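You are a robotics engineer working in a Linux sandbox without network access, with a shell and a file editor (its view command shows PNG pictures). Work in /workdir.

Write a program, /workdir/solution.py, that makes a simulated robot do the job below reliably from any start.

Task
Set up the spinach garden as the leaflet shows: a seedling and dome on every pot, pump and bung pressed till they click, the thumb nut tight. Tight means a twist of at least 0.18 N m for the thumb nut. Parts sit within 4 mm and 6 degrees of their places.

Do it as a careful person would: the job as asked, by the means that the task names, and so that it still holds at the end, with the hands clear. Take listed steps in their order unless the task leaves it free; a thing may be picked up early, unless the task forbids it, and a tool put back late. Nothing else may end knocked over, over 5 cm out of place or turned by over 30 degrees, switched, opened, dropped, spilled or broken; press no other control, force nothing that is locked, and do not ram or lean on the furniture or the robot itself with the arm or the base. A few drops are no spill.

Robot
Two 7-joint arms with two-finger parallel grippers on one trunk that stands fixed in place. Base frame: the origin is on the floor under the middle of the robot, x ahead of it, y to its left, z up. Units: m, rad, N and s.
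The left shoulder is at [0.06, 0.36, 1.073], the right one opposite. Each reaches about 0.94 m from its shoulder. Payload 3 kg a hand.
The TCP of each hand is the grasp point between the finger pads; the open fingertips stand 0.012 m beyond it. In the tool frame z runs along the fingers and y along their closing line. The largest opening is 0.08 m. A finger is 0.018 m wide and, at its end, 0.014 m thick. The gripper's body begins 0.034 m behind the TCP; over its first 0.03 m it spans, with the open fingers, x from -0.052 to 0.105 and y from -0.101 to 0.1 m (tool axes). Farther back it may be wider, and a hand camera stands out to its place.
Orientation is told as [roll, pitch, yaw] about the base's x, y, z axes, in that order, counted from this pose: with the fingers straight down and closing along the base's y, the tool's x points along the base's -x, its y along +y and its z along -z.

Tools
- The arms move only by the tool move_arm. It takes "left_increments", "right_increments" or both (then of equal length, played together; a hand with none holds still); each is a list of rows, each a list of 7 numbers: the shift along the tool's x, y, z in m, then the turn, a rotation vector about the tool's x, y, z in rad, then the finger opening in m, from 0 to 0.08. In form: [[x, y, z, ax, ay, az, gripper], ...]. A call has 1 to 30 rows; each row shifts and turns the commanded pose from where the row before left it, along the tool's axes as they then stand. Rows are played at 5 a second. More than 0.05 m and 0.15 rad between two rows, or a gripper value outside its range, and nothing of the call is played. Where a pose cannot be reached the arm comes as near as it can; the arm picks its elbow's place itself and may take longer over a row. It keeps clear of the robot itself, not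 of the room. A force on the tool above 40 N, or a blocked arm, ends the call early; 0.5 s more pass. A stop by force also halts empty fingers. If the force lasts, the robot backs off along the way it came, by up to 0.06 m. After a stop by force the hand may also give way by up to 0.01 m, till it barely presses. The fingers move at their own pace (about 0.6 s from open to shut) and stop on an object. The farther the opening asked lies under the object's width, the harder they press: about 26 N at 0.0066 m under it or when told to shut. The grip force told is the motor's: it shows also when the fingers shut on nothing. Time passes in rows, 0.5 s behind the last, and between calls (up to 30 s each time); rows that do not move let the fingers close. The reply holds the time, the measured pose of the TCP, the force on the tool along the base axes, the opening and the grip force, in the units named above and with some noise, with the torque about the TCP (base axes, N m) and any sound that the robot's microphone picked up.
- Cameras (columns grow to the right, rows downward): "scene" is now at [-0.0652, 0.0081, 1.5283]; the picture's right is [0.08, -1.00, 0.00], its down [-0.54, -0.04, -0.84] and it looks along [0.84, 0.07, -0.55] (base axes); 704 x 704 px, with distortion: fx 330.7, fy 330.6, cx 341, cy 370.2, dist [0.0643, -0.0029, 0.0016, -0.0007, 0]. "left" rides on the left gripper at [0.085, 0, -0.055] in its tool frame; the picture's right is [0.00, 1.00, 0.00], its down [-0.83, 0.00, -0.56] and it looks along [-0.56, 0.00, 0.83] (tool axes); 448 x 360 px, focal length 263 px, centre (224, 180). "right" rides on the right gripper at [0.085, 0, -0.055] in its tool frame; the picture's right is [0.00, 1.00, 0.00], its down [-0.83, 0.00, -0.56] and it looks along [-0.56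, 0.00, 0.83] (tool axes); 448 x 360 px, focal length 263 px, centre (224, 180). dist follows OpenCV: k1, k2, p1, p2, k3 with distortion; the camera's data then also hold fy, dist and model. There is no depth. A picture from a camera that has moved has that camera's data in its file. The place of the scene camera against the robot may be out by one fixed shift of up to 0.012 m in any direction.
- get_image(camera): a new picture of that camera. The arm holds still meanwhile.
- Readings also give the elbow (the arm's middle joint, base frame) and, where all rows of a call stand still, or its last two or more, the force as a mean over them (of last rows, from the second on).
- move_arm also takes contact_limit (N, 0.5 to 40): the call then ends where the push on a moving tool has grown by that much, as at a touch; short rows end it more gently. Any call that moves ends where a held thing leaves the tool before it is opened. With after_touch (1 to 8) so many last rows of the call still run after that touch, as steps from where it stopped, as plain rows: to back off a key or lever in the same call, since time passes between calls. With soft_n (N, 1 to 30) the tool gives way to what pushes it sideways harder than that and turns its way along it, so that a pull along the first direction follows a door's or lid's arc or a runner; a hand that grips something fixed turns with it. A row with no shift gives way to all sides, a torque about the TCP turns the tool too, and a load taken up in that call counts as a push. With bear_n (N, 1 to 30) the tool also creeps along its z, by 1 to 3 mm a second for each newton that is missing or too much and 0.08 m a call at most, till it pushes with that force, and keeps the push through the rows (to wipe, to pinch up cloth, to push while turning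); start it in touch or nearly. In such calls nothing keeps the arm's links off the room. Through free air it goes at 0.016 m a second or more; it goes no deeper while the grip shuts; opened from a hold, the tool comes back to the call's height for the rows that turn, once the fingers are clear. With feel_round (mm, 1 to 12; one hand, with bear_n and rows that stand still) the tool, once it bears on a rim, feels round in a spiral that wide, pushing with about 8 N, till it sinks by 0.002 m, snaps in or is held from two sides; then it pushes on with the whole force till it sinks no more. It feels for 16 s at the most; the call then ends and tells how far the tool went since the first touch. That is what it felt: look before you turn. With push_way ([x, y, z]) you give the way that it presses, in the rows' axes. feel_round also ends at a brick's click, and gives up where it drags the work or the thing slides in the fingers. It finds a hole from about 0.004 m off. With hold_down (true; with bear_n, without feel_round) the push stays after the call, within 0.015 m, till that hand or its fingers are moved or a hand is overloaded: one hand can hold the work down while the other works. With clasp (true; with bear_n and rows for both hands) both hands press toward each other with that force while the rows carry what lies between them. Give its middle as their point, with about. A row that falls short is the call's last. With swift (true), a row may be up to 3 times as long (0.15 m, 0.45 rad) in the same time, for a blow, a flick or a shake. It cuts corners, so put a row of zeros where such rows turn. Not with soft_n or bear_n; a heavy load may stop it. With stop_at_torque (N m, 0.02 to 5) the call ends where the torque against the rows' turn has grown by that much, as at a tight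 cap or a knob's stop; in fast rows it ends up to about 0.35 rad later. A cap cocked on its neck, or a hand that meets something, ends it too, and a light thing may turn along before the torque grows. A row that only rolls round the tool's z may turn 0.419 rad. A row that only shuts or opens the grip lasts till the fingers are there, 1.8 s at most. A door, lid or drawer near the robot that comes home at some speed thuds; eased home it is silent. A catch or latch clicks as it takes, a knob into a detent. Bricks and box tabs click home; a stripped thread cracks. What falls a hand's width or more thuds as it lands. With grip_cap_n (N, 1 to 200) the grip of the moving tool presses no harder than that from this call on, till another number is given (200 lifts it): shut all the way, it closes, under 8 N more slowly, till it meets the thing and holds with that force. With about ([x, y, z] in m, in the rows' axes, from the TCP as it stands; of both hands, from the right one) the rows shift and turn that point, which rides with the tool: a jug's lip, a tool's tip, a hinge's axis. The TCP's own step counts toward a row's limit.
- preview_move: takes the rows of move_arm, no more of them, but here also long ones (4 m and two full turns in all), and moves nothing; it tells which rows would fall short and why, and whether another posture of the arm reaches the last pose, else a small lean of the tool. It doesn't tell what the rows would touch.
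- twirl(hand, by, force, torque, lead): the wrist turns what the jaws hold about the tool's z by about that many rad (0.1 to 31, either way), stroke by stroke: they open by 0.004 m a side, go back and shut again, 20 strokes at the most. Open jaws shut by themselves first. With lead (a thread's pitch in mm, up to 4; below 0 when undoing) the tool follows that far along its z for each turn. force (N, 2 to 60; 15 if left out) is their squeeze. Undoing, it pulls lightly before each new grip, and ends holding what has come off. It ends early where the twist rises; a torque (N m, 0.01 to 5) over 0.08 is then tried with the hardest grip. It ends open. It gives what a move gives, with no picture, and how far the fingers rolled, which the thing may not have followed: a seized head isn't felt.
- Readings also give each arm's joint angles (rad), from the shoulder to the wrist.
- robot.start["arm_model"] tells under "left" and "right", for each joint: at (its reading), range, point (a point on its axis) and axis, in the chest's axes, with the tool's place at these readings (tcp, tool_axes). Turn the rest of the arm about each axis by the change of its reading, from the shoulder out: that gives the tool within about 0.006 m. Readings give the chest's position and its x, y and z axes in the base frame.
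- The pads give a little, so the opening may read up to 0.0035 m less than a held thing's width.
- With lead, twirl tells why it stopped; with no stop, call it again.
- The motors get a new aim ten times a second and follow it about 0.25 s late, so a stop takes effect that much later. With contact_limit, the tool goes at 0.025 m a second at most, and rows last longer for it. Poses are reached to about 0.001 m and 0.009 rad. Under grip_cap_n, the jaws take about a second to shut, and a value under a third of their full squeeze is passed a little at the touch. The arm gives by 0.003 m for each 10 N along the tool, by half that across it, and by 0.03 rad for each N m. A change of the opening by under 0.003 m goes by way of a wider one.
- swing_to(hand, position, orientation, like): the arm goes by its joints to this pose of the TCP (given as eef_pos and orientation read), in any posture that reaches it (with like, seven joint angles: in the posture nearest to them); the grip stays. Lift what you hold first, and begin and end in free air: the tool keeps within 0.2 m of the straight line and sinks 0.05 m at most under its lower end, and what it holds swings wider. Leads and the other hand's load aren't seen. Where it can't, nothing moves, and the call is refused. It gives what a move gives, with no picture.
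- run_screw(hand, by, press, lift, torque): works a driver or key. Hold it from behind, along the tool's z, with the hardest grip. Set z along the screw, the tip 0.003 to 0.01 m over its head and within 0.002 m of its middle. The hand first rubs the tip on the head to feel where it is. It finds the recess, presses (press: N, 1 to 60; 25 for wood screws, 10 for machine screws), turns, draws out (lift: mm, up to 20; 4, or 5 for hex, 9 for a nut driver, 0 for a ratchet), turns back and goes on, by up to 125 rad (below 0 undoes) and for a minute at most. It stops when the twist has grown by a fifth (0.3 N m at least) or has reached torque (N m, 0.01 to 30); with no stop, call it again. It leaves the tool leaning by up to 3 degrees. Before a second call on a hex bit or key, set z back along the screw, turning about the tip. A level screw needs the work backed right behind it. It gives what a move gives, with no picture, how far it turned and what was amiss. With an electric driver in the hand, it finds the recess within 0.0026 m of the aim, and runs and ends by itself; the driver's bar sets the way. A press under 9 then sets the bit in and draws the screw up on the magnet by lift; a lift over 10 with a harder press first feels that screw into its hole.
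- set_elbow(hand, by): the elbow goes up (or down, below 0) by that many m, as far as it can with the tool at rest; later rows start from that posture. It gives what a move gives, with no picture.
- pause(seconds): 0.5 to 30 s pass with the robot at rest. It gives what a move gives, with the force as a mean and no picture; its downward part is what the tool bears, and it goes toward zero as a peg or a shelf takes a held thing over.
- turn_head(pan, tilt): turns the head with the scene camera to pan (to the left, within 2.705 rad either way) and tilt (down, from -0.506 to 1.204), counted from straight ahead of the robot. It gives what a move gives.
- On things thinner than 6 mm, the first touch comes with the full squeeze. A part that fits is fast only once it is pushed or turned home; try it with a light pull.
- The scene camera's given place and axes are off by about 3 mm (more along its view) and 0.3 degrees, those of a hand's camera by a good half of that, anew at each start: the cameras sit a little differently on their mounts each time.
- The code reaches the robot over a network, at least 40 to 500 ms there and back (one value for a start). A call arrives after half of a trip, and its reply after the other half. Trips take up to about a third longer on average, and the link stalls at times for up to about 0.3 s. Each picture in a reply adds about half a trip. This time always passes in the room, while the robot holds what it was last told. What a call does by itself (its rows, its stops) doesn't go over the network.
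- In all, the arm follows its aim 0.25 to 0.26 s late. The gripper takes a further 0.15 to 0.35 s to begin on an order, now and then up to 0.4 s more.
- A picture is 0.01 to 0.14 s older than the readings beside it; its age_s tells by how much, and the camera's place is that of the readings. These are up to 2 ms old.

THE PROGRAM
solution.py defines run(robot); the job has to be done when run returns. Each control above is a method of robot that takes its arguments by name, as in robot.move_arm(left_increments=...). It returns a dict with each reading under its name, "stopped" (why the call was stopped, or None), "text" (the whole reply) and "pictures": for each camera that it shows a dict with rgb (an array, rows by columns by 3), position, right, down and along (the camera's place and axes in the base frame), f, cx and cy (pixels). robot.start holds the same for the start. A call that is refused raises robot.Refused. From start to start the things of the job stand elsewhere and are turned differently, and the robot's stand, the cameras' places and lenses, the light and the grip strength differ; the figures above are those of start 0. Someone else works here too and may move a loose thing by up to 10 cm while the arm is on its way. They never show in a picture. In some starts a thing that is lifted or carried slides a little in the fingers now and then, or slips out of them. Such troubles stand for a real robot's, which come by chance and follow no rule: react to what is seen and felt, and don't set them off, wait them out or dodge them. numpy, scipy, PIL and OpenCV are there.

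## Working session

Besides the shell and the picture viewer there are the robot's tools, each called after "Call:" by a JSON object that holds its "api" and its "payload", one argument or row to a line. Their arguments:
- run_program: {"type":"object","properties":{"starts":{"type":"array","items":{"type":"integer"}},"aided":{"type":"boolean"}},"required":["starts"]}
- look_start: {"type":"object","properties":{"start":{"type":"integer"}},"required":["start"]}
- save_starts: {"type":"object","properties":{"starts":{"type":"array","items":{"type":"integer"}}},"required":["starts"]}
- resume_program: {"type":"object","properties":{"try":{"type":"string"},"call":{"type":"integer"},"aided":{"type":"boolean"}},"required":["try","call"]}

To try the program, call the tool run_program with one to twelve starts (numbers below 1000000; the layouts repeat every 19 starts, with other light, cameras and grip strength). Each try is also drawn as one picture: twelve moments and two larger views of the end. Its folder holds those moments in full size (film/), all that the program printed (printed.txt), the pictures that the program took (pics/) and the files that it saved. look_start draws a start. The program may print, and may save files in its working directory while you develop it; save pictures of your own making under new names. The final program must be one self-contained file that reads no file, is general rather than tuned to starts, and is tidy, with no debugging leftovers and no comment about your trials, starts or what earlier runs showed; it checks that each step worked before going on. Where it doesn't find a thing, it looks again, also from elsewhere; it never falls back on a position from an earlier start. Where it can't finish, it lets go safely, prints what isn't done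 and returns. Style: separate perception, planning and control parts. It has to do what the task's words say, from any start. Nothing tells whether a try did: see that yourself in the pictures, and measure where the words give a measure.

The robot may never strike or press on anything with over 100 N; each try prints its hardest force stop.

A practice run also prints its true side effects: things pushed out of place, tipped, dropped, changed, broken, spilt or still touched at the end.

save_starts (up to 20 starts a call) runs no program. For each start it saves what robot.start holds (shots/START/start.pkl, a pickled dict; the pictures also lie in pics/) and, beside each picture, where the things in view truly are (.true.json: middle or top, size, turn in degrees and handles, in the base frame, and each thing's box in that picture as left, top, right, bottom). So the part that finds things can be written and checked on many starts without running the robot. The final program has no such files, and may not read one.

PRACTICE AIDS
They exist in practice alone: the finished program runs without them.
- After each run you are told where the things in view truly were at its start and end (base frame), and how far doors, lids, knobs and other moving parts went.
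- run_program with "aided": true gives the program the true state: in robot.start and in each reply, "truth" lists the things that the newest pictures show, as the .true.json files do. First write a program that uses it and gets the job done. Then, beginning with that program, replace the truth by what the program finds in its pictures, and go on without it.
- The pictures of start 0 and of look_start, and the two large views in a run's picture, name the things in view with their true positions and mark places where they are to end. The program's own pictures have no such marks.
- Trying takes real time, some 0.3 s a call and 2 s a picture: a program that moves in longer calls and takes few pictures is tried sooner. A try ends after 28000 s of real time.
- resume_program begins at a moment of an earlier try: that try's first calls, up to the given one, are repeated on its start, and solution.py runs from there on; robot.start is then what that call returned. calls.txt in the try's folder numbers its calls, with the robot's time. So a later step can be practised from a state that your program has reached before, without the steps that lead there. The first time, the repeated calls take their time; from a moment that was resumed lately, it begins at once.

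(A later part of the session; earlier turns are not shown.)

```bash
cd /workdir; cat src/a_geometry.py src/b_shapes.py
```

```text
"""Sets up the spinach garden in the order of its leaflet.

The file has five parts: geometry, the shapes of the kit, perception (fitting
those shapes to the hand cameras' pictures), planning (grips, reach and ways)
and control (arm motions, and the job that strings them together).
Units are m, rad and N; sizes of shapes are written in mm.
"""
import re

import cv2
import numpy as np
from scipy.spatial.transform import Rotation

MM = 0.001
QUARTER = np.pi / 2


class Trouble(Exception):
    """A step did not work out."""


# =============================================================================
# Geometry
# =============================================================================

def rotation(x=0.0, y=0.0, z=0.0):
    """Matrix of a rotation vector."""
    return Rotation.from_rotvec([x, y, z]).as_matrix()


def rotation_vector(matrix):
    return Rotation.from_matrix(matrix).as_rotvec()


def wrap(angle, period=2 * np.pi):
    return (angle + period / 2) % period - period / 2


class Pose:
    """A place p and axes R; `@` chains poses or maps points."""

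    def __init__(self, p=(0, 0, 0), R=None):
        self.p = np.array(p, float)
        self.R = np.eye(3) if R is None else R

    def __matmul__(self, other):
        if isinstance(other, Pose):
            return Pose(self.R @ other.p + self.p, self.R @ other.R)
        return np.asarray(other, float) @ self.R.T + self.p

    def inverse(self):
        return Pose(-self.R.T @ self.p, self.R.T)

    def moved(self, x=0.0, y=0.0, z=0.0):
        return Pose(self.p + [x, y, z], self.R)

    def at_height(self, z):
        return Pose([self.p[0], self.p[1], z], self.R)

    def nudged(self, step, frame):
        """Shifted by step[:3] and turned by step[3:] in the frame's axes, about its origin."""
        turn = rotation(*(frame.R @ step[3:]))
        return Pose(frame.p + turn @ (self.p - frame.p) + frame.R @ step[:3], turn @ self.R)

    @property
    def yaw(self):
        return float(np.arctan2(self.R[1, 0] - self.R[0, 1], self.R[0, 0] + self.R[1, 1]))

    @property
    def tilt(self):
        return float(np.arccos(np.clip(self.R[2, 2], -1, 1)))


def upright(x=0.0, y=0.0, z=0.0, yaw=0.0):
    return Pose([x, y, z], rotation(z=yaw))


def apart(a, b):
    """Level distance between two poses."""
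    return float(np.hypot(*(a.p - b.p)[:2]))


FINGERS_DOWN = np.diag([-1.0, 1.0, -1.0])


def tool_pose(p, yaw=0.0, lean=0.0):
    """Tool at p with the fingers down, then leaning ahead and turned about the vertical."""
    return Pose(p, rotation(z=yaw) @ rotation(y=-lean) @ FINGERS_DOWN)


# =============================================================================
# Shapes of the kit
# Each has its origin in the middle of its underside, x to its back, z up.
# =============================================================================

def line_samples(a, b, spacing=2 * MM, most=30):
    """Points along a straight edge, and its direction at each."""
    a, b = np.asarray(a, float), np.asarray(b, float)
    length = np.linalg.norm(b - a)
    count = int(np.clip(length / spacing, 3, most))
    share = (np.arange(count) + 0.8) / (count + 0.6)
    return a + share[:, None] * (b - a), np.tile((b - a) / length, (count, 1))


class Block:
    """A box, or a box-shaped hole. `edges` names the crisp ones: top, bottom, sides."""

    def __init__(self, x, y, depth, width, low, high, edges="", hole=False):
        self.middle = np.array([x, y, (low + high) / 2]) * MM
        self.half = np.array([depth, width, high - low]) * MM / 2
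        self.edges, self.hole = edges, hole

    def contains(self, points, margin):
        return (np.abs(points - self.middle) < self.half - margin).all(-1)

    def samples(self, edges, eye):
        corners = [(1, 1), (1, -1), (-1, -1), (-1, 1), (1, 1)]
        ends = []
        for a, b in zip(corners, corners[1:]):
            ends += [((*a, 1), (*b, 1))] * ("t" in edges)
            ends += [((*a, -1), (*b, -1))] * ("b" in edges)
            ends += [((*a, -1), (*a, 1))] * ("s" in edges)
        return [line_samples(self.middle + self.half * a, self.middle + self.half * b) for a, b in ends]


class Round:
    """An upright cylinder or cone, or such a hole."""

    def __init__(self, x, y, r_low, r_high, low, high, edges="", hole=False):
        self.axis = np.array([x, y]) * MM
        self.radii = np.array([r_low, r_high]) * MM
        self.heights = np.array([low, high]) * MM
        self.edges, self.hole = edges, hole

    def radius(self, z):
        (r0, r1), (z0, z1) = self.radii, self.heights
        return r0 + (z - z0) * (r1 - r0) / (z1 - z0)

    def contains(self, points, margin):
        z = points[..., 2]
        off = np.hypot(points[..., 0] - self.axis[0], points[..., 1] - self.axis[1])
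        return (z > self.heights[0] + margin) & (z < self.heights[1] - margin) & (off < self.radius(z) - margin)

    def samples(self, edges, eye):
        found = []
        for name, r, z in zip("bt", self.radii, self.heights):
            if name in edges:
                a = np.linspace(0, 2 * np.pi, int(np.clip(np.pi * r / MM, 16, 48)), endpoint=False)
                points = np.c_[self.axis + r * np.c_[np.cos(a), np.sin(a)], np.full(len(a), z)]
                found.append((points, np.c_[-np.sin(a), np.cos(a), 0 * a]))
        if "s" in edges:
            dx, dy = eye[:2] - self.axis
            spread = np.arccos(np.clip(self.radius(eye[2]) / max(np.hypot(dx, dy), MM), -1, 1))
            for a in np.arctan2(dy, dx) + np.array([spread, -spread]):
                out = np.array([np.cos(a), np.sin(a)])
                found.append(line_samples(*[(*(self.axis + r * out), z) for r, z in zip(self.radii, self.heights)]))
        return found


class Shape:
    """Solids and holes, laid on each other in order; the edges of `inner` pieces show through its walls."""

    SIGHT_STEPS = np.r_[np.arange(0.8, 12, 0.8), np.arange(12, 130, 2.5)] * MM

    def __init__(self, name, pieces, colour=None, spots=(), is_round=False, inner=()):
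        self.name, self.pieces, self.is_round, self.inner = name, pieces, is_round, inner
        self.colour, self.spots = colour, np.array(spots, float).reshape(-1, 3) * MM
        self.hull = np.vstack([points for piece in pieces if not piece.hole
                               for points, _ in piece.samples("tbs", np.array([1.0, 0, 0]))])
        self.middle = (self.hull.min(0) + self.hull.max(0)) / 2
        self.radius = float(np.linalg.norm(self.hull - self.middle, axis=1).max())

    def hides(self, points, eye):
        """Which points this shape covers from the eye (all in the shape's frame)."""
        sight = eye - points
        sight /= np.linalg.norm(sight, axis=1, keepdims=True)
        probes = points[:, None] + sight[:, None] * self.SIGHT_STEPS[:, None]
        solid = np.zeros(probes.shape[:2], bool)
        for piece in self.pieces:
            if piece.hole:
                solid &= ~piece.contains(probes, -0.2 * MM)
            else:
                solid |= piece.contains(probes, 0.2 * MM)
        return solid.any(1)

    def outline(self, eye):
        """Edge points seen from the eye, and the edges' directions there."""
        found = [edge for piece in self.pieces for edge in piece.samples(piece.edges, eye)]
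        points, directions = (np.vstack(column) for column in zip(*found))
        seen = ~self.hides(points, eye)
        found = [(points[seen], directions[seen])] + [edge for piece in self.inner for edge in piece.samples(piece.edges, eye)]
        return [np.vstack(column) for column in zip(*found)]


def ring(radius, z, count=8):
    return [(radius * np.cos(a), radius * np.sin(a), z) for a in np.linspace(0, 2 * np.pi, count, endpoint=False)]


POT_HOLES = [(20, y) for y in (84, 28, -28, -84)]
STICK_HOLE, BUNG_HOLE, DECK_HANDLE = (-38, 75), (-38, -75), (-38, 0)
CRADLE, SOCKET, LAMP_HOLE = (-36, 0), (87, 0), (68, 0)
RIM_HEIGHT, LEDGE_HEIGHT, DECK_TOP = 76, 66, 74

TANK_PIECES = [
    Block(0, 0, 144, 242, 0, RIM_HEIGHT, "ts"), Block(0, 0, 136.2, 234.2, LEDGE_HEIGHT, RIM_HEIGHT, "t", hole=True),
    Block(0, 0, 127, 225, 8, LEDGE_HEIGHT, hole=True),
    Block(*SOCKET, 30.2, 30.2, 0, RIM_HEIGHT, "t"), Block(*SOCKET, 18.7, 18.7, 20, RIM_HEIGHT, "t", hole=True)]
TANK = Shape("tank", TANK_PIECES + [
    Block(*CRADLE, 37.4, 47.3, 8, 16, "t"), Block(*CRADLE, 31.7, 41.7, 8, 16, hole=True)],
    "pale", [(x, y, RIM_HEIGHT) for x in (-70, 70) for y in (-90, -30, 30, 90)])


def deck_pieces(z, edges):
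    holes = [(*hole, 17) for hole in POT_HOLES] + [(*STICK_HOLE, 5.5), (*BUNG_HOLE, 12.6)]
    return ([Block(0, 0, 134, 232.2, z, z + 8, edges)]
            + [Round(x, y, r, r, z, z + 8, "t", hole=True) for x, y, r in holes]
            + [Block(*DECK_HANDLE, 11.4, 43, z + 8, z + 27.7)])


DECK_SPOTS = [(x, y) for x in (-58, -12, 55) for y in (-104, -52, 0, 52, 104)]
DECK = Shape("deck", deck_pieces(0, "t"), "green", [(*spot, 8) for spot in DECK_SPOTS])
GARDEN = Shape("tank with its deck", TANK_PIECES + deck_pieces(LEDGE_HEIGHT, ""), "green",
               [(*spot, DECK_TOP) for spot in DECK_SPOTS])
LAMP = Shape("lamp", [
    Block(0, 0, 65.2, 200.3, 2, 16, "t"), Block(58.2, 0, 51.2, 32.1, 0, 18, "ts"),
    Block(*LAMP_HOLE, 12.6, 12.6, 0, 18, "t", hole=True)],
    "pale", [(x, y, 16) for x in (-15, 15) for y in (-70, -25, 25, 70)])
PUMP = Shape("pump", [Block(0, 0, 29.2, 39.2, 0, 29.8, "tbs"), Round(0, 0, 4.9, 4.9, 29.8, 43.5, "ts")],
             "black", [(x, y, 29.6) for x in (-10, 10) for y in (-14, 14)])
BUNG = Shape("bung", [Round(0, 0, 12, 12, 0, 7.8), Round(0, 0, 16.7, 16.7, 7.8, 19.1, "tbs")],
             "blue", ring(9, 19), is_round=True)
STICK = Shape("level stick", [Round(0, 0, 4.7, 4.7, 0, 25), Round(0, 0, 4.7, 4.7, 25, 50.5, "s"),
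                              Round(0, 0, 9.2, 9.2, 50.5, 63, "tbs")], "red", ring(4, 63), is_round=True)
POT = Shape("pot", [Round(0, 0, 14.4, 15.9, 0, 32.2, "s"), Round(0, 0, 23.4, 23.4, 32.2, 35.1, "tb"),
                    Round(0, 0, 17.2, 17.2, 35.1, 45, "ts"), Round(0, 0, 13.3, 13.3, 3, 45, "t", hole=True)],
            "black", ring(15, 45), is_round=True)
SEEDLING = Shape("seedling", [Round(0, 0, 10.9, 11.2, 0, 16), Round(0, 0, 11.2, 12, 16, 51, "ts")],
                 "brown", ring(0, 42, 1) + ring(5, 40, 4), is_round=True)
DOME = Shape("dome", [Round(0, 0, 22.2, 21.8, 0, 44, "bs"), Round(0, 0, 21.8, 16.1, 44, 50, "ts")],
             "pale", ring(9, 50), is_round=True, inner=[Round(0, 0, 19.1, 19.1, 0, 44, "b")])
POST = Shape("post", [Block(0, 0, 17.5, 17.5, 0, 35), Block(0, 0, 17.5, 17.5, 35, 175.4, "ts"),
                      Block(0, 0, 11.7, 11.7, 175.4, 191.7, "ts"), Round(0, 0, 3, 3, 191.7, 204.5, "s")])
NUT = Shape("thumb nut", [Round(0, 0, 7, 7, 0, 3.5), Round(0, 0, 14.4, 14.4, 3.5, 16, "tbs"),
                          Round(0, 0, 2.8, 2.8, 0, 16, "t", hole=True)], "black", ring(8, 16), is_round=True)

# The kit's tray: where it holds its parts, from the middle of the row of pots.
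TRAY_COLUMNS = (-102, -34, 34, 102)
TRAY_PLACES = {
    POT: [(0, y) for y in TRAY_COLUMNS], SEEDLING: [(67, y) for y in TRAY_COLUMNS],
    DOME: [(135.2, y) for y in TRAY_COLUMNS], PUMP: [(203.2, -102)], NUT: [(203.2, -34)],
    BUNG: [(203.2, 34)], STICK: [(203.2, 102)], POST: [(270.4, 0)]}
TRAY = Shape("tray", [piece for y in TRAY_COLUMNS for piece in (
    Round(0, y, 23.4, 23.4, 32.2, 35.1, "t"), Round(0, y, 17.2, 17.2, 35.1, 45),
    Round(67, y, 15.4, 15.4, 0, 16, "ts"), Round(67, y, 11.2, 12, 16, 51, "s"),
    Round(135.2, y, 22.1, 22.1, 0, 44, "bs"))] + [
    Block(203.2, -102, 29.2, 39.2, 0, 29.6, "t"), Round(203.2, -34, 14.4, 14.4, 3.5, 16, "t"),
    Round(203.2, 34, 16.7, 16.7, 7.8, 19.1, "t"), Round(203.2, 102, 9.2, 9.2, 50.5, 63, "tbs"),
    Block(270.4, 0, 26.7, 26.7, 0, 34.3, "ts")], "black", [(0, y, 40) for y in TRAY_COLUMNS])

HOLDERS = Shape("holders on the tray", [Round(67, y, 15.4, 15.4, 0, 16) for y in TRAY_COLUMNS] + [
    Round(203.2, 102, 10, 10, 0, 25), Block(270.4, 0, 26.7, 26.7, 0, 34.3)])
TRAY_AREA = Block(135.5, 0, 339, 274, -1000, 1000)

# Heights over the table at which the kit is laid out.
TRAY_LEVEL, DECK_LEVEL, LAMP_LEVEL = 8 * MM, 16 * MM, 8 * MM
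```

```bash
cd /workdir; cat src/c_perception.py
```

```text
# =============================================================================
# Perception
# =============================================================================

# The hand camera in the tool frame: its axes are the picture's right, down and along.
CAMERA = Pose([0.085, 0, -0.0558], np.array([[0, -0.8269, -0.5624], [1, 0, 0], [0, -0.5624, 0.8269]]))
# Dark outline of one finger pad in the tool frame, with the fingers wide open.
PAD_OUTLINE = MM * np.array([
    (9, 38.66, 9.05), (9, 49.62, 9.03), (9, 49.21, -5.46), (-9, 48.27, -5.77), (-9, 40.39, -5.58), (-9, 40.22, 0.97)])
WIDE_OPEN = 0.08

# How loosely a fit may move a pose: shifts along, and turns about, x, y and z.
ON_LEVEL = np.array([0.02, 0.02, 1e-6, 1e-6, 1e-6, 0.1])
ANY_HEIGHT = np.array([0.02, 0.02, 0.01, 1e-6, 1e-6, 0.1])
ANY_WAY = np.array([0.01, 0.01, 0.01, 0.1, 0.1, 0.1])
IN_PADS = np.array([0.004, 0.001, 0.004, 0.02, 0.1, 0.05])
ON_TENON = np.array([0.005, 0.005, 0.0003, 0.03, 0.03, 0.05])
SURE = 0.55     # share of an outline that has to match for a thing to count as seen

COLOURS = {
    "black": lambda r, g, b, level: max(r, g, b) < 0.62 * level,
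    "pale": lambda r, g, b, level: r + g + b > 1.7 * level and b > 0.45 * max(r, g),
    "green": lambda r, g, b, level: g > 0.95 * r and g > 1.6 * b,
    "blue": lambda r, g, b, level: b > 1.25 * r,
    "red": lambda r, g, b, level: r > 1.9 * g,
    "brown": lambda r, g, b, level: r > 1.08 * g and g < 0.8 * level,
}


def covered(points, eye, covers):
    """Which points lie behind one of the covers, each a shape and its pose."""
    hidden = np.zeros(len(points), bool)
    sight = (points - eye) / np.linalg.norm(points - eye, axis=1, keepdims=True)
    for shape, pose in covers:
        near = ~hidden & (np.linalg.norm(np.cross(sight, pose @ shape.middle - eye), axis=1) < shape.radius)
        if near.any():
            back = pose.inverse()
            hidden[near] = shape.hides(back @ points[near], back @ eye)
    return hidden


class View:
    """One picture of a hand camera, with the camera's place in the base frame."""

    BINS = 8

    def __init__(self, picture, opening, mount):
        left, _, right = np.linalg.svd(np.array([picture[axis] for axis in ("right", "down", "along")]).T)
        told = Pose(picture["position"], left @ right)
        self.tool = told @ CAMERA.inverse()
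        self.camera = told @ mount
        self.focal = float(picture["f"])
        self.centre = np.array([picture["cx"], picture["cy"]]) - 0.5
        self.rgb = np.asarray(picture["rgb"])
        self.image = cv2.GaussianBlur(self.rgb.astype(np.float32), (0, 0), 0.7)
        self.size = np.array(self.image.shape[1::-1])
        self.level = float(np.median(self.image[..., 1]))
        self.clear = self.mask_fingers(opening)
        self.responses = None

    def project(self, points):
        local = (points - self.camera.p) @ self.camera.R
        return local[..., :2] / np.maximum(local[..., 2:], 0.005) * self.focal + self.centre

    def mask_fingers(self, opening):
        clear = np.zeros(self.image.shape[:2], np.uint8)
        clear[3:-3, 3:-3] = 1
        pad = [(y, z) for y in (-2, 15.5) for z in (-7, 10.5)]
        shank = [(6, -5), (15.5, -5), (18, -35), (32, -35)]
        for side in (-1, 1):
            for section in (pad, shank):
                corners = [(x * MM, side * (opening / 2 + y * MM), z * MM) for x in (-10, 10) for y, z in section]
                pixels = np.round(self.project(self.tool @ corners)).astype(np.int32)
                cv2.fillConvexPoly(clear, cv2.convexHull(pixels), 0)
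        return clear

    def shows(self, pixels):
        column, row = np.moveaxis(np.clip(np.round(pixels), 0, self.size - 1).astype(int), -1, 0)
        return self.clear[row, column] > 0

    def edge_pixels(self, points, directions):
        """Pixels of edge points, and the edges' normals in the picture."""
        pixels = self.project(points)
        along = self.project(points + 0.1 * MM * directions) - pixels
        along /= np.linalg.norm(along, axis=1, keepdims=True) + 1e-12
        return pixels, np.c_[-along[:, 1], along[:, 0]]

    def nearest_edges(self, pixels, normals, reach):
        """For each pixel: how far along its normal an edge lies, and how plain it is (0 to 1)."""
        steps = np.arange(-reach - 1, reach + 1.01, 0.5)
        along = np.c_[-normals[:, 1], normals[:, 0]]
        profile = 0
        for side in (-1, 0, 1):
            grid = (pixels[:, None] + normals[:, None] * steps[:, None] + side * along[:, None]).astype(np.float32)
            profile = profile + cv2.remap(self.image, grid[..., 0], grid[..., 1], cv2.INTER_LINEAR,
                                          borderMode=cv2.BORDER_REPLICATE) / 3
        slope = np.linalg.norm(profile[:, 2:] - profile[:, :-2], axis=2)
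        steps, inner = steps[1:-1], slope[:, 1:-1]
        peaks = (inner >= slope[:, 2:]) & (inner >= slope[:, :-2])
        merit = np.where(peaks, np.sqrt(inner) * np.exp(-(steps[1:-1] / reach) ** 2), 0)
        rows, best = np.arange(len(pixels)), merit.argmax(1) + 1
        before, peak, after = (slope[rows, best + shift] for shift in (-1, 0, 1))
        offsets = steps[best] + np.clip(0.25 * (before - after) / np.minimum(before - 2 * peak + after, -1e-6), -1, 1)
        contrast = peak / (profile[rows, best + 1].mean(1) + 25)
        return offsets, np.where(merit.max(1) > 0, np.clip((contrast - 0.02) / 0.05, 0, 1), 0)

    def edge_responses(self):
        """For each of some normal directions: how plain an edge runs near each pixel."""
        if self.responses is None:
            gx, gy = (cv2.Sobel(self.image, cv2.CV_32F, *order, scale=1 / 8) for order in ((1, 0), (0, 1)))
            scale = self.image.mean(2) + 25
            angles = np.arange(self.BINS) * np.pi / self.BINS
            slopes = [np.linalg.norm(np.cos(a) * gx + np.sin(a) * gy, axis=2) / scale for a in angles]
            self.responses = []
            for index, slope in enumerate(slopes):
                plain = np.clip((slope - 2 * slopes[index - self.BINS // 2] - 0.01) / 0.06, 0, 1)
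                spread = cv2.GaussianBlur(cv2.dilate(plain, np.ones((3, 3))), (0, 0), 1.2)
                self.responses.append(np.where(self.clear, spread, 0.25))
            self.responses = np.array(self.responses, np.float32)
        return self.responses

    def uncovered(self, points, covers):
        """Which points lie in the picture, behind neither the fingers nor one of the covering shapes."""
        seen = self.shows(self.project(points))
        seen[seen] = ~covered(points[seen], self.camera.p, covers)
        return seen

    def has_colour(self, shape, pose, covers=()):
        """Whether the shape's colour shows where the pose puts it."""
        if shape.colour is None:
            return True
        spots = pose @ shape.spots
        pixels = np.round(self.project(spots[self.uncovered(spots, covers)])).astype(int)
        if len(pixels) == 0:
            return False
        return bool(COLOURS[shape.colour](*np.median(self.image[pixels[:, 1], pixels[:, 0]], axis=0), self.level))


class Sighting:
    """A fitted pose, the share of its outline that the picture bears out, and the share that is in view."""

    def __init__(self, pose, match, in_view):
        self.pose, self.match, self.in_view = pose, match, in_view
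        self.merit = match * min(1.0, 0.4 + in_view)


def robust_step(slopes, offsets, weights, leeway, drift, reach):
    """Least-squares step that brings model edges onto picture edges, held back by the leeway."""
    step = np.zeros(len(leeway))
    for _ in range(5):
        trust = weights / (1 + ((offsets - slopes @ step) / (0.3 * reach)) ** 2)
        normal = slopes.T @ (slopes * trust[:, None]) + np.diag(leeway ** -2.0)
        step = np.linalg.solve(normal, slopes.T @ (trust * offsets) - drift / leeway ** 2)
    return step


def visible_outline(view, shape, pose, covers=()):
    """Edge points and directions of a shape in the base frame, and the share of them in view."""
    points, directions = shape.outline(pose.inverse() @ view.camera.p)
    points, directions = pose @ points, directions @ pose.R.T
    seen = view.uncovered(points, covers)
    return points[seen], directions[seen], float(seen.mean()) if len(seen) else 0.0


def fit(view, shape, pose, leeway=ON_LEVEL, frame=None, covers=(), reaches=(5, 3, 2, 1.5)):
    """Refines a pose on the picture's edges; `covers` are shapes that may stand in front."""
    frame = frame or Pose(pose.p)
    start, drift = pose, np.zeros(6)
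    for reach in reaches:
        points, directions, in_view = visible_outline(view, shape, pose, covers)
        if len(points) < 12:
            return Sighting(pose, 0.0, in_view)
        pixels, normals = view.edge_pixels(points, directions)
        offsets, weights = view.nearest_edges(pixels, normals, reach)
        motions = [np.tile(axis, (len(points), 1)) for axis in frame.R.T]
        motions += [np.cross(axis, points - frame.p - frame.R @ drift[:3]) for axis in frame.R.T]
        slopes = np.array([((view.project(points + 1e-6 * m) - pixels) * normals).sum(1) / 1e-6 for m in motions]).T
        if shape.is_round:
            slopes[:, 3:] -= np.outer(slopes[:, 3:] @ (frame.R.T @ pose.R[:, 2]), frame.R.T @ pose.R[:, 2])
        step = robust_step(slopes, offsets, weights, leeway, drift, reach)
        drift = drift + step
        pose = start.nudged(drift, frame)
    match = float(np.mean(np.minimum(2 * weights, 1) * (np.abs(offsets - slopes @ step) < 0.9)))
    return Sighting(pose, match, in_view)


def outline_scores(view, shape, pose, shifts, covers=()):
    """How well the picture's edges agree with the shape at each of some shifts of its pose."""
    points, directions = shape.outline(pose.inverse() @ view.camera.p)
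    points, directions = pose @ points, directions @ pose.R.T
    seen = ~covered(points, view.camera.p, covers)
    points, directions = points[seen], directions[seen]
    if len(points) == 0:
        return np.zeros(len(shifts))
    stride = max(1, len(points) // 120)
    points, directions = points[::stride], directions[::stride]
    normals = view.edge_pixels(points, directions)[1]
    bins = np.round(np.arctan2(normals[:, 1], normals[:, 0]) * View.BINS / np.pi).astype(int) % View.BINS
    local, steps = (np.float32(v @ view.camera.R).T for v in (points - view.camera.p, shifts))
    scale = np.float32(view.focal) / np.maximum(local[2] + steps[2][:, None], np.float32(0.005))
    column, row = (np.clip((local[k] + steps[k][:, None]) * scale + np.float32(view.centre[k] + 0.5),
                           0, int(view.size[k]) - 1).astype(np.int32) for k in (0, 1))
    return view.edge_responses()[bins, row, column].mean(1)


def best_fits(view, shape, trials, shifts, leeway, frame=None, covers=(), keep=4, allowed=None):
    """Tries each trial pose at each shift, and refines those that agree best; the best sighting first."""
    hits = []
    for pose in trials:
        scores = outline_scores(view, shape, pose, shifts, covers)
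        hits += [(scores[i], pose.moved(*shifts[i])) for i in np.argsort(-scores)[:12]]
    marks = shape.hull[:: len(shape.hull) // 8]
    tried, found = [], []
    for _, pose in sorted(hits, key=lambda hit: -hit[0]):
        if len(tried) == keep:
            break
        pixels = view.project(pose @ marks)
        if any(np.linalg.norm(pixels - other, axis=1).max() < 6 for other in tried):
            continue
        if (allowed is None or allowed(pose)) and view.has_colour(shape, pose, covers):
            tried.append(pixels)
            found.append(fit(view, shape, pose, leeway, frame, covers))
    return sorted(found, key=lambda sighting: -sighting.merit)


def search(view, shape, guess, radius, turn=0.0, covers=(), **options):
    """Sightings of a shape, at a guess's height and tilt, within a radius and a turn of it."""
    pitch = 2.5 * np.linalg.norm(guess @ shape.middle - view.camera.p) / view.focal
    extent = np.abs((shape.hull @ guess.R.T)[:, :2]).max()
    count = int(turn * extent / pitch / 1.5)
    yaws = np.linspace(-turn, turn, 2 * count + 1) if count else [0.0]
    tiles = int(np.ceil(radius / max(0.03, extent)))
    half = radius / tiles
    offsets = np.linspace(-half, half, 2 * int(np.ceil(half / pitch)) + 1)
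    middles = (2 * np.arange(tiles) + 1 - tiles) * half
    trials = [Pose(guess.p + (x, y, 0), rotation(z=yaw) @ guess.R) for x in middles for y in middles for yaw in yaws]
    shifts = np.array([(x, y, 0) for x in offsets for y in offsets])
    return best_fits(view, shape, trials, shifts, ON_LEVEL, covers=covers, **options)


def locate(view, shape, guess, covers=(), plain=0.8):
    """Pose of a thing that is where it was thought to be, or very near; None if it is not seen there."""
    found = [fit(view, shape, guess, covers=covers)]
    if found[0].match < plain:
        found += search(view, shape, guess, 0.007, 0.0 if shape.is_round else 0.04, covers)
    best = max(found, key=lambda sighting: sighting.merit)
    return best.pose if best.match > SURE else None


class Imprint:
    """The edges of a part as the hand camera saw them when it was grasped; they move only if the part slides."""

    def __init__(self, view, shape, grip):
        pose = fit(view, shape, view.tool @ grip, IN_PADS, view.tool).pose
        points, directions, _ = visible_outline(view, shape, pose)
        pixels, normals = view.edge_pixels(points, directions)
        offsets, weights = view.nearest_edges(pixels, normals, 2)
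        plain = weights > 0.7
        self.points, self.normals = view.tool.inverse() @ points[plain], normals[plain]
        self.bias = (offsets[:, None] * normals)[plain]
        self.across = np.abs(self.normals[:, 1]) > 0.5

    def pixels(self, view, slide):
        return view.project(view.tool @ slide @ self.points) + self.bias

    def share_found(self, view, slide):
        """Share of the edges that a slide would move which the picture shows where that slide puts them."""
        pixels = self.pixels(view, slide)
        offsets, weights = view.nearest_edges(pixels, self.normals, 2)
        found = (np.abs(offsets) < 0.9) & (weights > 0.2) & view.shows(pixels)
        return float(found[self.across].mean()) if self.across.any() else 1.0


def mount_from_fingers(picture, opening):
    """How a hand camera sits on its mount, from where its wide open finger pads show; None if unclear."""
    edges = [line_samples(*(np.array(ends) + [0, (opening - WIDE_OPEN) / 2, 0]) * [1, side, 1], spacing=0.6 * MM, most=14)
             for side in (-1, 1) for ends in zip(PAD_OUTLINE, PAD_OUTLINE[1:])]
    view = View(picture, opening, Pose())
    told = view.camera
    points = view.tool @ np.vstack([edge[0][2:-2] for edge in edges])
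    directions = np.vstack([edge[1][2:-2] for edge in edges]) @ view.tool.R.T
    normals = view.edge_pixels(points, directions)[1]

    def pixels_at(drift):
        view.camera = told @ Pose(drift[:3], rotation(*drift[3:]))
        return view.project(points)

    def darkness(drift):
        pixels = pixels_at(drift)
        inward = normals * np.sign((points - view.tool.p) @ view.tool.R[:, 1])[:, None]
        sides = [np.clip(pixels + 2 * way * inward, 0, view.size - 1).astype(int) for way in (-1, 1)]
        outer, inner = (view.image[side[:, 1], side[:, 0]].sum(1) + 30 for side in sides)
        return np.minimum(np.log(outer / inner), 0.6).mean()

    across, along = np.arange(-5, 5.1) * MM, np.arange(-7, 7.1) * MM
    drift = max((np.array([x, y, z, 0, 0, 0]) for x in across for y in across for z in along), key=darkness)
    leeway = np.array([0.003, 0.003, 0.003, 0.0005, 0.0005, 0.002])
    for reach in (3, 2, 1.5):
        pixels = pixels_at(drift)
        offsets, weights = view.nearest_edges(pixels, normals, reach)
        slopes = np.array([((pixels_at(drift + 1e-6 * e) - pixels) * normals).sum(1) / 1e-6 for e in np.eye(6)]).T
        step = robust_step(slopes, offsets, weights, leeway, drift, reach)
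        drift = drift + step
    if np.mean((weights > 0.5) & (np.abs(offsets - slopes @ step) < 0.7)) < 0.7:
        return None
    return Pose(drift[:3], rotation(*drift[3:]))
```

```bash
cd /workdir; cat src/d_planning.py src/e_arm.py
```

```text
# =============================================================================
# Planning
# =============================================================================

TABLE = 0.74
SHOULDERS = {"left": np.array([0.06, 0.36, 1.073]), "right": np.array([0.06, -0.36, 1.073])}
EASY_STRETCH, FULL_STRETCH = 0.70, 0.715
TIP = 12 * MM           # from the TCP to the fingertips


def stretch(side, tool):
    """How far the wrist is from the shoulder when the tool has this pose."""
    to_shoulder = SHOULDERS[side] - tool @ (0, 0, -0.207)
    across = to_shoulder - (to_shoulder @ tool.R[:, 2]) * tool.R[:, 2]
    return float(np.linalg.norm(to_shoulder - 0.088 * across / np.linalg.norm(across)))


def lean_to_reach(side, point, yaw, least=0.0, most=0.5):
    """The smallest lean ahead with which the arm reaches a point at ease."""
    for lean in np.arange(least, most, 0.025):
        if stretch(side, tool_pose(point, yaw, lean)) <= EASY_STRETCH:
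            return float(lean)
    return most


def viewpoint(side, target, distance, yaw=0.0, lean=0.0):
    """Tool pose from which the hand camera has a point in its middle; leaning more if reach asks for it."""
    while True:
        camera = tool_pose((0, 0, 0), yaw, lean) @ CAMERA
        tool = tool_pose(np.asarray(target) - distance * camera.R[:, 2] - camera.p, yaw, lean)
        if yaw != 0 or lean > 0.5 or stretch(side, tool) <= EASY_STRETCH:
            return tool
        lean += 0.05


def in_the_way(tool, opening, obstacles):
    """How many of the obstacles' points the hand would meet on coming straight down to a pose."""
    half = opening / MM / 2
    hand = [Block(26.5, 0, 157, 202, -250, -34)] + [
        block for side in (-1, 1) for block in (
            Block(0, side * (half + 7), 18, 14, -7, 12), Block(0, side * (half + 14), 20, 20, -20, -7),
            Block(0, side * (half + 22), 20, 22, -34, -20))]
    near = obstacles[obstacles[:, 2] > tool.p[2] - 0.08]
    points = tool.inverse() @ (near[:, None] - np.arange(0, 0.05, 0.01)[:, None] * (0, 0, 1))
    return int(np.any([block.contains(points, -2 * MM).any(1) for block in hand], axis=0).sum())


class Handling:
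    """How a kind of part is held and set in. Lengths are given in mm.

    point: where the TCP goes, in the part's frame; width: the part's width there;
    yaw, lean: of the tool against the part; top: height that open fingers must clear;
    entry: how far over its seat the part first meets the rim of its place;
    hover: how far over its seat it is carried; play: how far off it may be and still go in;
    squeeze: the most that the fingers may press on it, in N.
    """

    def __init__(self, side, point, width, yaw, lean, top, entry, hover, play, squeeze=200):
        self.side, self.yaw, self.lean, self.squeeze = side, yaw, lean, squeeze
        self.point, self.width, self.top = np.array(point) * MM, width * MM, top * MM
        self.entry, self.hover, self.play = entry * MM, hover * MM, play * MM
        self.opening = self.width + 14 * MM


HANDLING = {
    PUMP: Handling("right", (0, 0, 43.5), 9.8, 0, 0, 44, 8, 85, 1.2),
    DECK: Handling("left", (*DECK_HANDLE, 22), 11.4, -QUARTER, 0, 28, 10, 30, 1.0),
    STICK: Handling("right", (0, 0, 64.5), 18.4, 0, 0.15, 66, 50.5, 80, 0.9),
    BUNG: Handling("right", (0, 0, 22), 33.4, 0, 0.15, 19, 8, 30, 0.9),
    POT: Handling("right", (0, 0, 49.3), 34.4, QUARTER, 0, 45, 32, 58, 2.0),
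    SEEDLING: Handling("right", (0, 0, 55.5), 24, QUARTER, 0, 70, 42, 62, 2.0, squeeze=12),
    DOME: Handling("right", (0, 0, 40), 44.2, QUARTER, 0, 50, 10, 48, 1.2, squeeze=10),
    POST: Handling("right", (0, 0, 174), 17.5, 0, 0.3, 205, 50, 70, 0.9),
    LAMP: Handling("left", (46, 0, 16), 32.1, 0, 0.1, 18, 16.5, 45, 1.2),
    NUT: Handling("right", (0, 0, 17), 28.8, 0, 0, 16, 11, 45, 1.0),
}

# Heights of the seats in the tank's frame, in mm.
PUMP_SEAT, DECK_SEAT, POST_SEAT = 8, LEDGE_HEIGHT, 26
BUNG_SEAT, STICK_SEAT, POT_SEAT = DECK_TOP - 7.8, DECK_TOP - 50.5, DECK_TOP - 32.2
SEEDLING_SEAT, DOME_SEAT, LAMP_SEAT = POT_SEAT + 3, POT_SEAT + 35.1, POST_SEAT + 175.4
NUT_SEAT = LAMP_SEAT + 18


class Step:
    """One part of the leaflet: its shape, which one of its kind, and its seat in the tank's frame."""

    def __init__(self, shape, place, height, number=0):
        self.shape, self.number, self.handling = shape, number, HANDLING[shape]
        self.seat = upright(place[0] * MM, place[1] * MM, height * MM)
        self.name = shape.name + (f" {number + 1}" if len(TRAY_PLACES.get(shape, ())) > 1 else "")


def leaflet_steps():
    steps = [Step(PUMP, CRADLE, PUMP_SEAT), Step(DECK, (0, 0), DECK_SEAT),
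             Step(STICK, STICK_HOLE, STICK_SEAT), Step(BUNG, BUNG_HOLE, BUNG_SEAT)]
    for shape, height in ((POT, POT_SEAT), (SEEDLING, SEEDLING_SEAT), (DOME, DOME_SEAT)):
        steps += [Step(shape, hole, height, number) for number, hole in enumerate(POT_HOLES)]
    return steps + [Step(POST, SOCKET, POST_SEAT), Step(LAMP, (SOCKET[0] - LAMP_HOLE[0], 0), LAMP_SEAT),
                    Step(NUT, SOCKET, NUT_SEAT)]


class Layout:
    """Where everything is thought to be: loose parts in the base frame, fitted ones on their seats."""

    def __init__(self, steps, tank, tray, deck):
        self.tank, self.tray, self.mat = tank, tray, deck
        self.loose = {step: self.home(step) for step in steps}
        self.fitted = []

    def home(self, step):
        """Where the kit has a part laid out."""
        if step.shape is DECK:
            return self.mat
        if step.shape is LAMP:
            return (self.mat @ upright(0.152)).at_height(TABLE + LAMP_LEVEL)
        return self.tray @ upright(*np.array(TRAY_PLACES[step.shape][step.number]) * MM)

    def has(self, shape):
        return any(step.shape is shape for step in self.fitted)

    def tank_shape(self):
        return GARDEN if self.has(DECK) else TANK

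    def parts(self, but=None):
        """Shapes and poses of the loose parts, and of those fitted to the tank with its deck."""
        placed = {**self.loose, **{step: self.tank @ step.seat for step in self.fitted if step.shape is not DECK}}
        return [(step.shape, pose) for step, pose in placed.items() if step is not but]

    def things(self, but=None):
        return self.parts(but) + [(self.tank_shape(), self.tank), (HOLDERS, self.tray)]

    def obstacles(self, but=None):
        return np.vstack([pose @ shape.hull for shape, pose in self.things(but)])

    def level_at(self, point):
        """Height of what a small part would rest on there."""
        if (np.abs((self.tank.inverse() @ point)[:2]) < (0.072, 0.121)).all():
            return TABLE + (DECK_TOP if self.has(DECK) else PUMP_SEAT) * MM
        return TABLE + TRAY_LEVEL * bool(TRAY_AREA.contains(self.tray.inverse() @ point, 0))

    def work_place(self):
        """Where the tank is worked on: square, between tray and mat, and within reach of both hands."""
        tray_edge, mat_edge = (self.tray @ (0.03, 0.137, 0))[1], (self.mat @ (-0.05, -0.135, 0))[1]
        y = min((tray_edge + mat_edge) / 2, tray_edge + 0.150)
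        return upright(self.tray.p[0] + 0.03, y, TABLE, (self.tray.yaw + self.mat.yaw) / 4)

    def parking(self, side):
        """Where a hand waits, clear of the other one; from there the right camera sees the tank."""
        if side == "left":
            return tool_pose((self.mat.p[0] - 0.05, self.mat.p[1], TABLE + 0.25))
        return tool_pose((self.tank.p[0] + 0.03, self.tank.p[1] - 0.27, TABLE + 0.29), QUARTER)


TURNS = sorted(np.arange(-8, 9) * np.pi / 8, key=abs)


def plan_grasp(step, part, layout):
    """Tool pose that takes hold of a part where it stands; round ones from whichever side is free."""
    how, obstacles = step.handling, layout.obstacles(but=step)
    point, choices = part @ how.point, []
    for turn in TURNS if step.shape.is_round else [0.0]:
        yaw = part.yaw + how.yaw + turn
        if abs(yaw) < 2.0:
            lean = lean_to_reach(how.side, point, yaw, how.lean, 0.45) if abs(yaw) < 0.65 else 0.0
            choices.append(tool_pose(point, yaw, lean))
    return min(choices, key=lambda tool: (stretch(how.side, tool) > FULL_STRETCH, in_the_way(tool, how.opening, obstacles)))


def squared_grip(step, tool, part):
    """The part's pose in the tool frame once the pads have centred and squared it."""
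    how, grip = step.handling, tool.inverse() @ part
    if step.shape.is_round:
        across = (0, 1, 0) - grip.R[1, 2] * grip.R[:, 2]
    else:
        across = grip.R @ rotation(z=how.yaw) @ (0, 1, 0)
    R = rotation(*np.cross(across, (0, 1, 0))) @ grip.R
    return Pose((grip @ how.point) * (1, 0, 1) - R @ how.point, R)


def plan_seating(step, seat, grip, layout):
    """The seat's pose, for a round part turned so that the hand that holds it has room and reach."""
    how, obstacles = step.handling, layout.obstacles(but=step)
    choices = [seat @ upright(yaw=turn) for turn in (TURNS if step.shape.is_round else [0.0])]

    def cost(choice):
        tool = choice @ grip.inverse()
        yaw = np.arctan2(-tool.R[0, 1], tool.R[1, 1])
        return abs(yaw) > 2.0, stretch(how.side, tool) > FULL_STRETCH, in_the_way(tool, how.opening, obstacles)

    return min(choices, key=cost)


def next_offset(misses, play):
    """Where a hole most likely is, from where it was thought to be, given the offsets at which it was missed."""
    steps = np.arange(-12, 13) * play / 3
    grid = np.array([(x, y) for x in steps for y in steps])
    chance = (1 + (grid ** 2).sum(1) / (1.5 * play) ** 2) ** -2.0
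    for miss in misses:
        chance[np.linalg.norm(grid - miss, axis=1) < play] *= 0.1
    within = np.linalg.norm(grid[:, None] - grid, axis=2) < 0.8 * play
    return grid[np.argmax(within @ chance)]
# =============================================================================
# Control: one arm
# =============================================================================

def rows_between(start, goal, opening, step):
    """Rows of move_arm for a straight way from one tool pose to another."""
    shift, turn = goal.p - start.p, rotation_vector(start.R.T @ goal.R)
    count = int(max(1, np.ceil(np.linalg.norm(shift) / step), np.ceil(np.linalg.norm(turn) / 0.14)))
    return [[*map(float, (start.R @ rotation(*(turn * k / count))).T @ shift / count),
             *map(float, turn / count), float(opening)] for k in range(count)]


def heading(tool):
    """Turn of the fingers' closing line about the vertical."""
    return float(np.arctan2(-tool.R[0, 1], tool.R[1, 1]))


class Arm:
    """An arm with its gripper and its hand camera.

    Rows count from the commanded pose, round which the joints stick and slip. So that pose is
    kept as `aim`, and only drawn a little toward each reading.
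    """

    def __init__(self, robot, side):
        self.robot, self.side = robot, side
        self.opening = WIDE_OPEN
        self.mount = Pose()
        self.clicked = False
        self.held_width = None
        self.note(robot.start)
        self.aim = self.pose

    def note(self, reply):
        def read(name):
            return reply[f"{self.side}_{name}"]

        self.pose = Pose(read("eef_pos"), Rotation.from_euler("xyz", read("orientation")).as_matrix() @ FINGERS_DOWN)
        self.width, self.twist = read("gripper_width"), -float(self.pose.R[:, 2] @ read("moment"))
        self.stopped = reply.get("stopped")
        for sound in re.findall("snap|click|pop", str(reply.get("heard"))):
            self.clicked = sound != "pop"

    def play(self, rows, trim=0.0, **options):
        """Plays rows till one is stopped; `trim` is how far the aim is then drawn toward the reading."""
        for first in range(0, len(rows), 30):
            batch = rows[first:first + 30]
            self.note(self.robot.move_arm(**{f"{self.side}_increments": batch}, **options))
            for row in batch:
                self.aim = self.aim @ Pose(row[:3], rotation(*row[3:6]))
            if self.stopped or np.linalg.norm(self.pose.p - self.aim.p) > 0.008:
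                self.aim = self.pose
            if self.held_width and (self.width < 0.25 * self.held_width or "left the" in str(self.stopped)):
                self.held_width = None
                raise Trouble("it slipped out of the fingers")
            if self.stopped:
                return
        error = np.r_[self.pose.p - self.aim.p, rotation_vector(self.pose.R @ self.aim.R.T)]
        self.aim = self.aim.nudged(trim * error, Pose(self.aim.p))

    def still(self, count):
        return [[0.0] * 6 + [float(self.opening)]] * count

    def move(self, *goals, opening=None, step=0.04, rest=0):
        """Goes through free air by way of the given poses."""
        if opening is not None:
            self.opening = opening
        at, rows = self.aim, []
        for goal in goals:
            if abs(heading(goal) - heading(at)) > 3:
                middle = tool_pose((at.p + goal.p) / 2)
                at, rows = middle, rows + rows_between(at, middle, self.opening, step)
            at, rows = goal, rows + rows_between(at, goal, self.opening, step)
        self.play(rows + self.still(rest), trim=0.12)
        if self.stopped or np.linalg.norm(self.pose.p - goals[-1].p) > 0.008:
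            raise Trouble(f"the {self.side} arm did not get where it was sent ({self.stopped or 'out of reach'})")

    def rise(self, height, step=0.02):
        self.move(self.aim.at_height(height), step=step)

    def descend(self, *legs, limit=3.0):
        """Goes straight down leg by leg, each a height and a row length; True if it touched something."""
        at, rows = self.aim, []
        for height, step in legs:
            if height < at.p[2]:
                rows += rows_between(at, at.at_height(height), self.opening, step)
                at = at.at_height(height)
        self.stopped = None
        self.play(rows, trim=0.3, contact_limit=limit)
        if self.stopped:
            self.aim = at.at_height(self.pose.p[2])
        return bool(self.stopped)

    def roll(self, angle, step, lead=0.0, **options):
        """Turns clockwise about the fingers' axis, following a thread of this pitch."""
        count = int(np.ceil(abs(angle) / step))
        row = [0.0, 0.0, float(lead * angle / count / (2 * np.pi)), 0.0, 0.0, float(angle / count), float(self.opening)]
        self.play([row] * count + self.still(2), **options)

    def set_fingers(self, opening, squeeze=200):
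        self.opening, self.held_width = opening, None
        self.play(self.still(1), grip_cap_n=squeeze)

    def grasp(self, width, squeeze=200):
        """Shuts the fingers on a thing of this width."""
        self.set_fingers(0.0, squeeze)
        if not -5 * MM < self.width - width < 2.5 * MM:
            raise Trouble("the fingers did not close on it")
        self.held_width = self.width

    def look(self):
        return View(self.robot.get_image(camera=self.side)["pictures"][self.side], self.width, self.mount)
```

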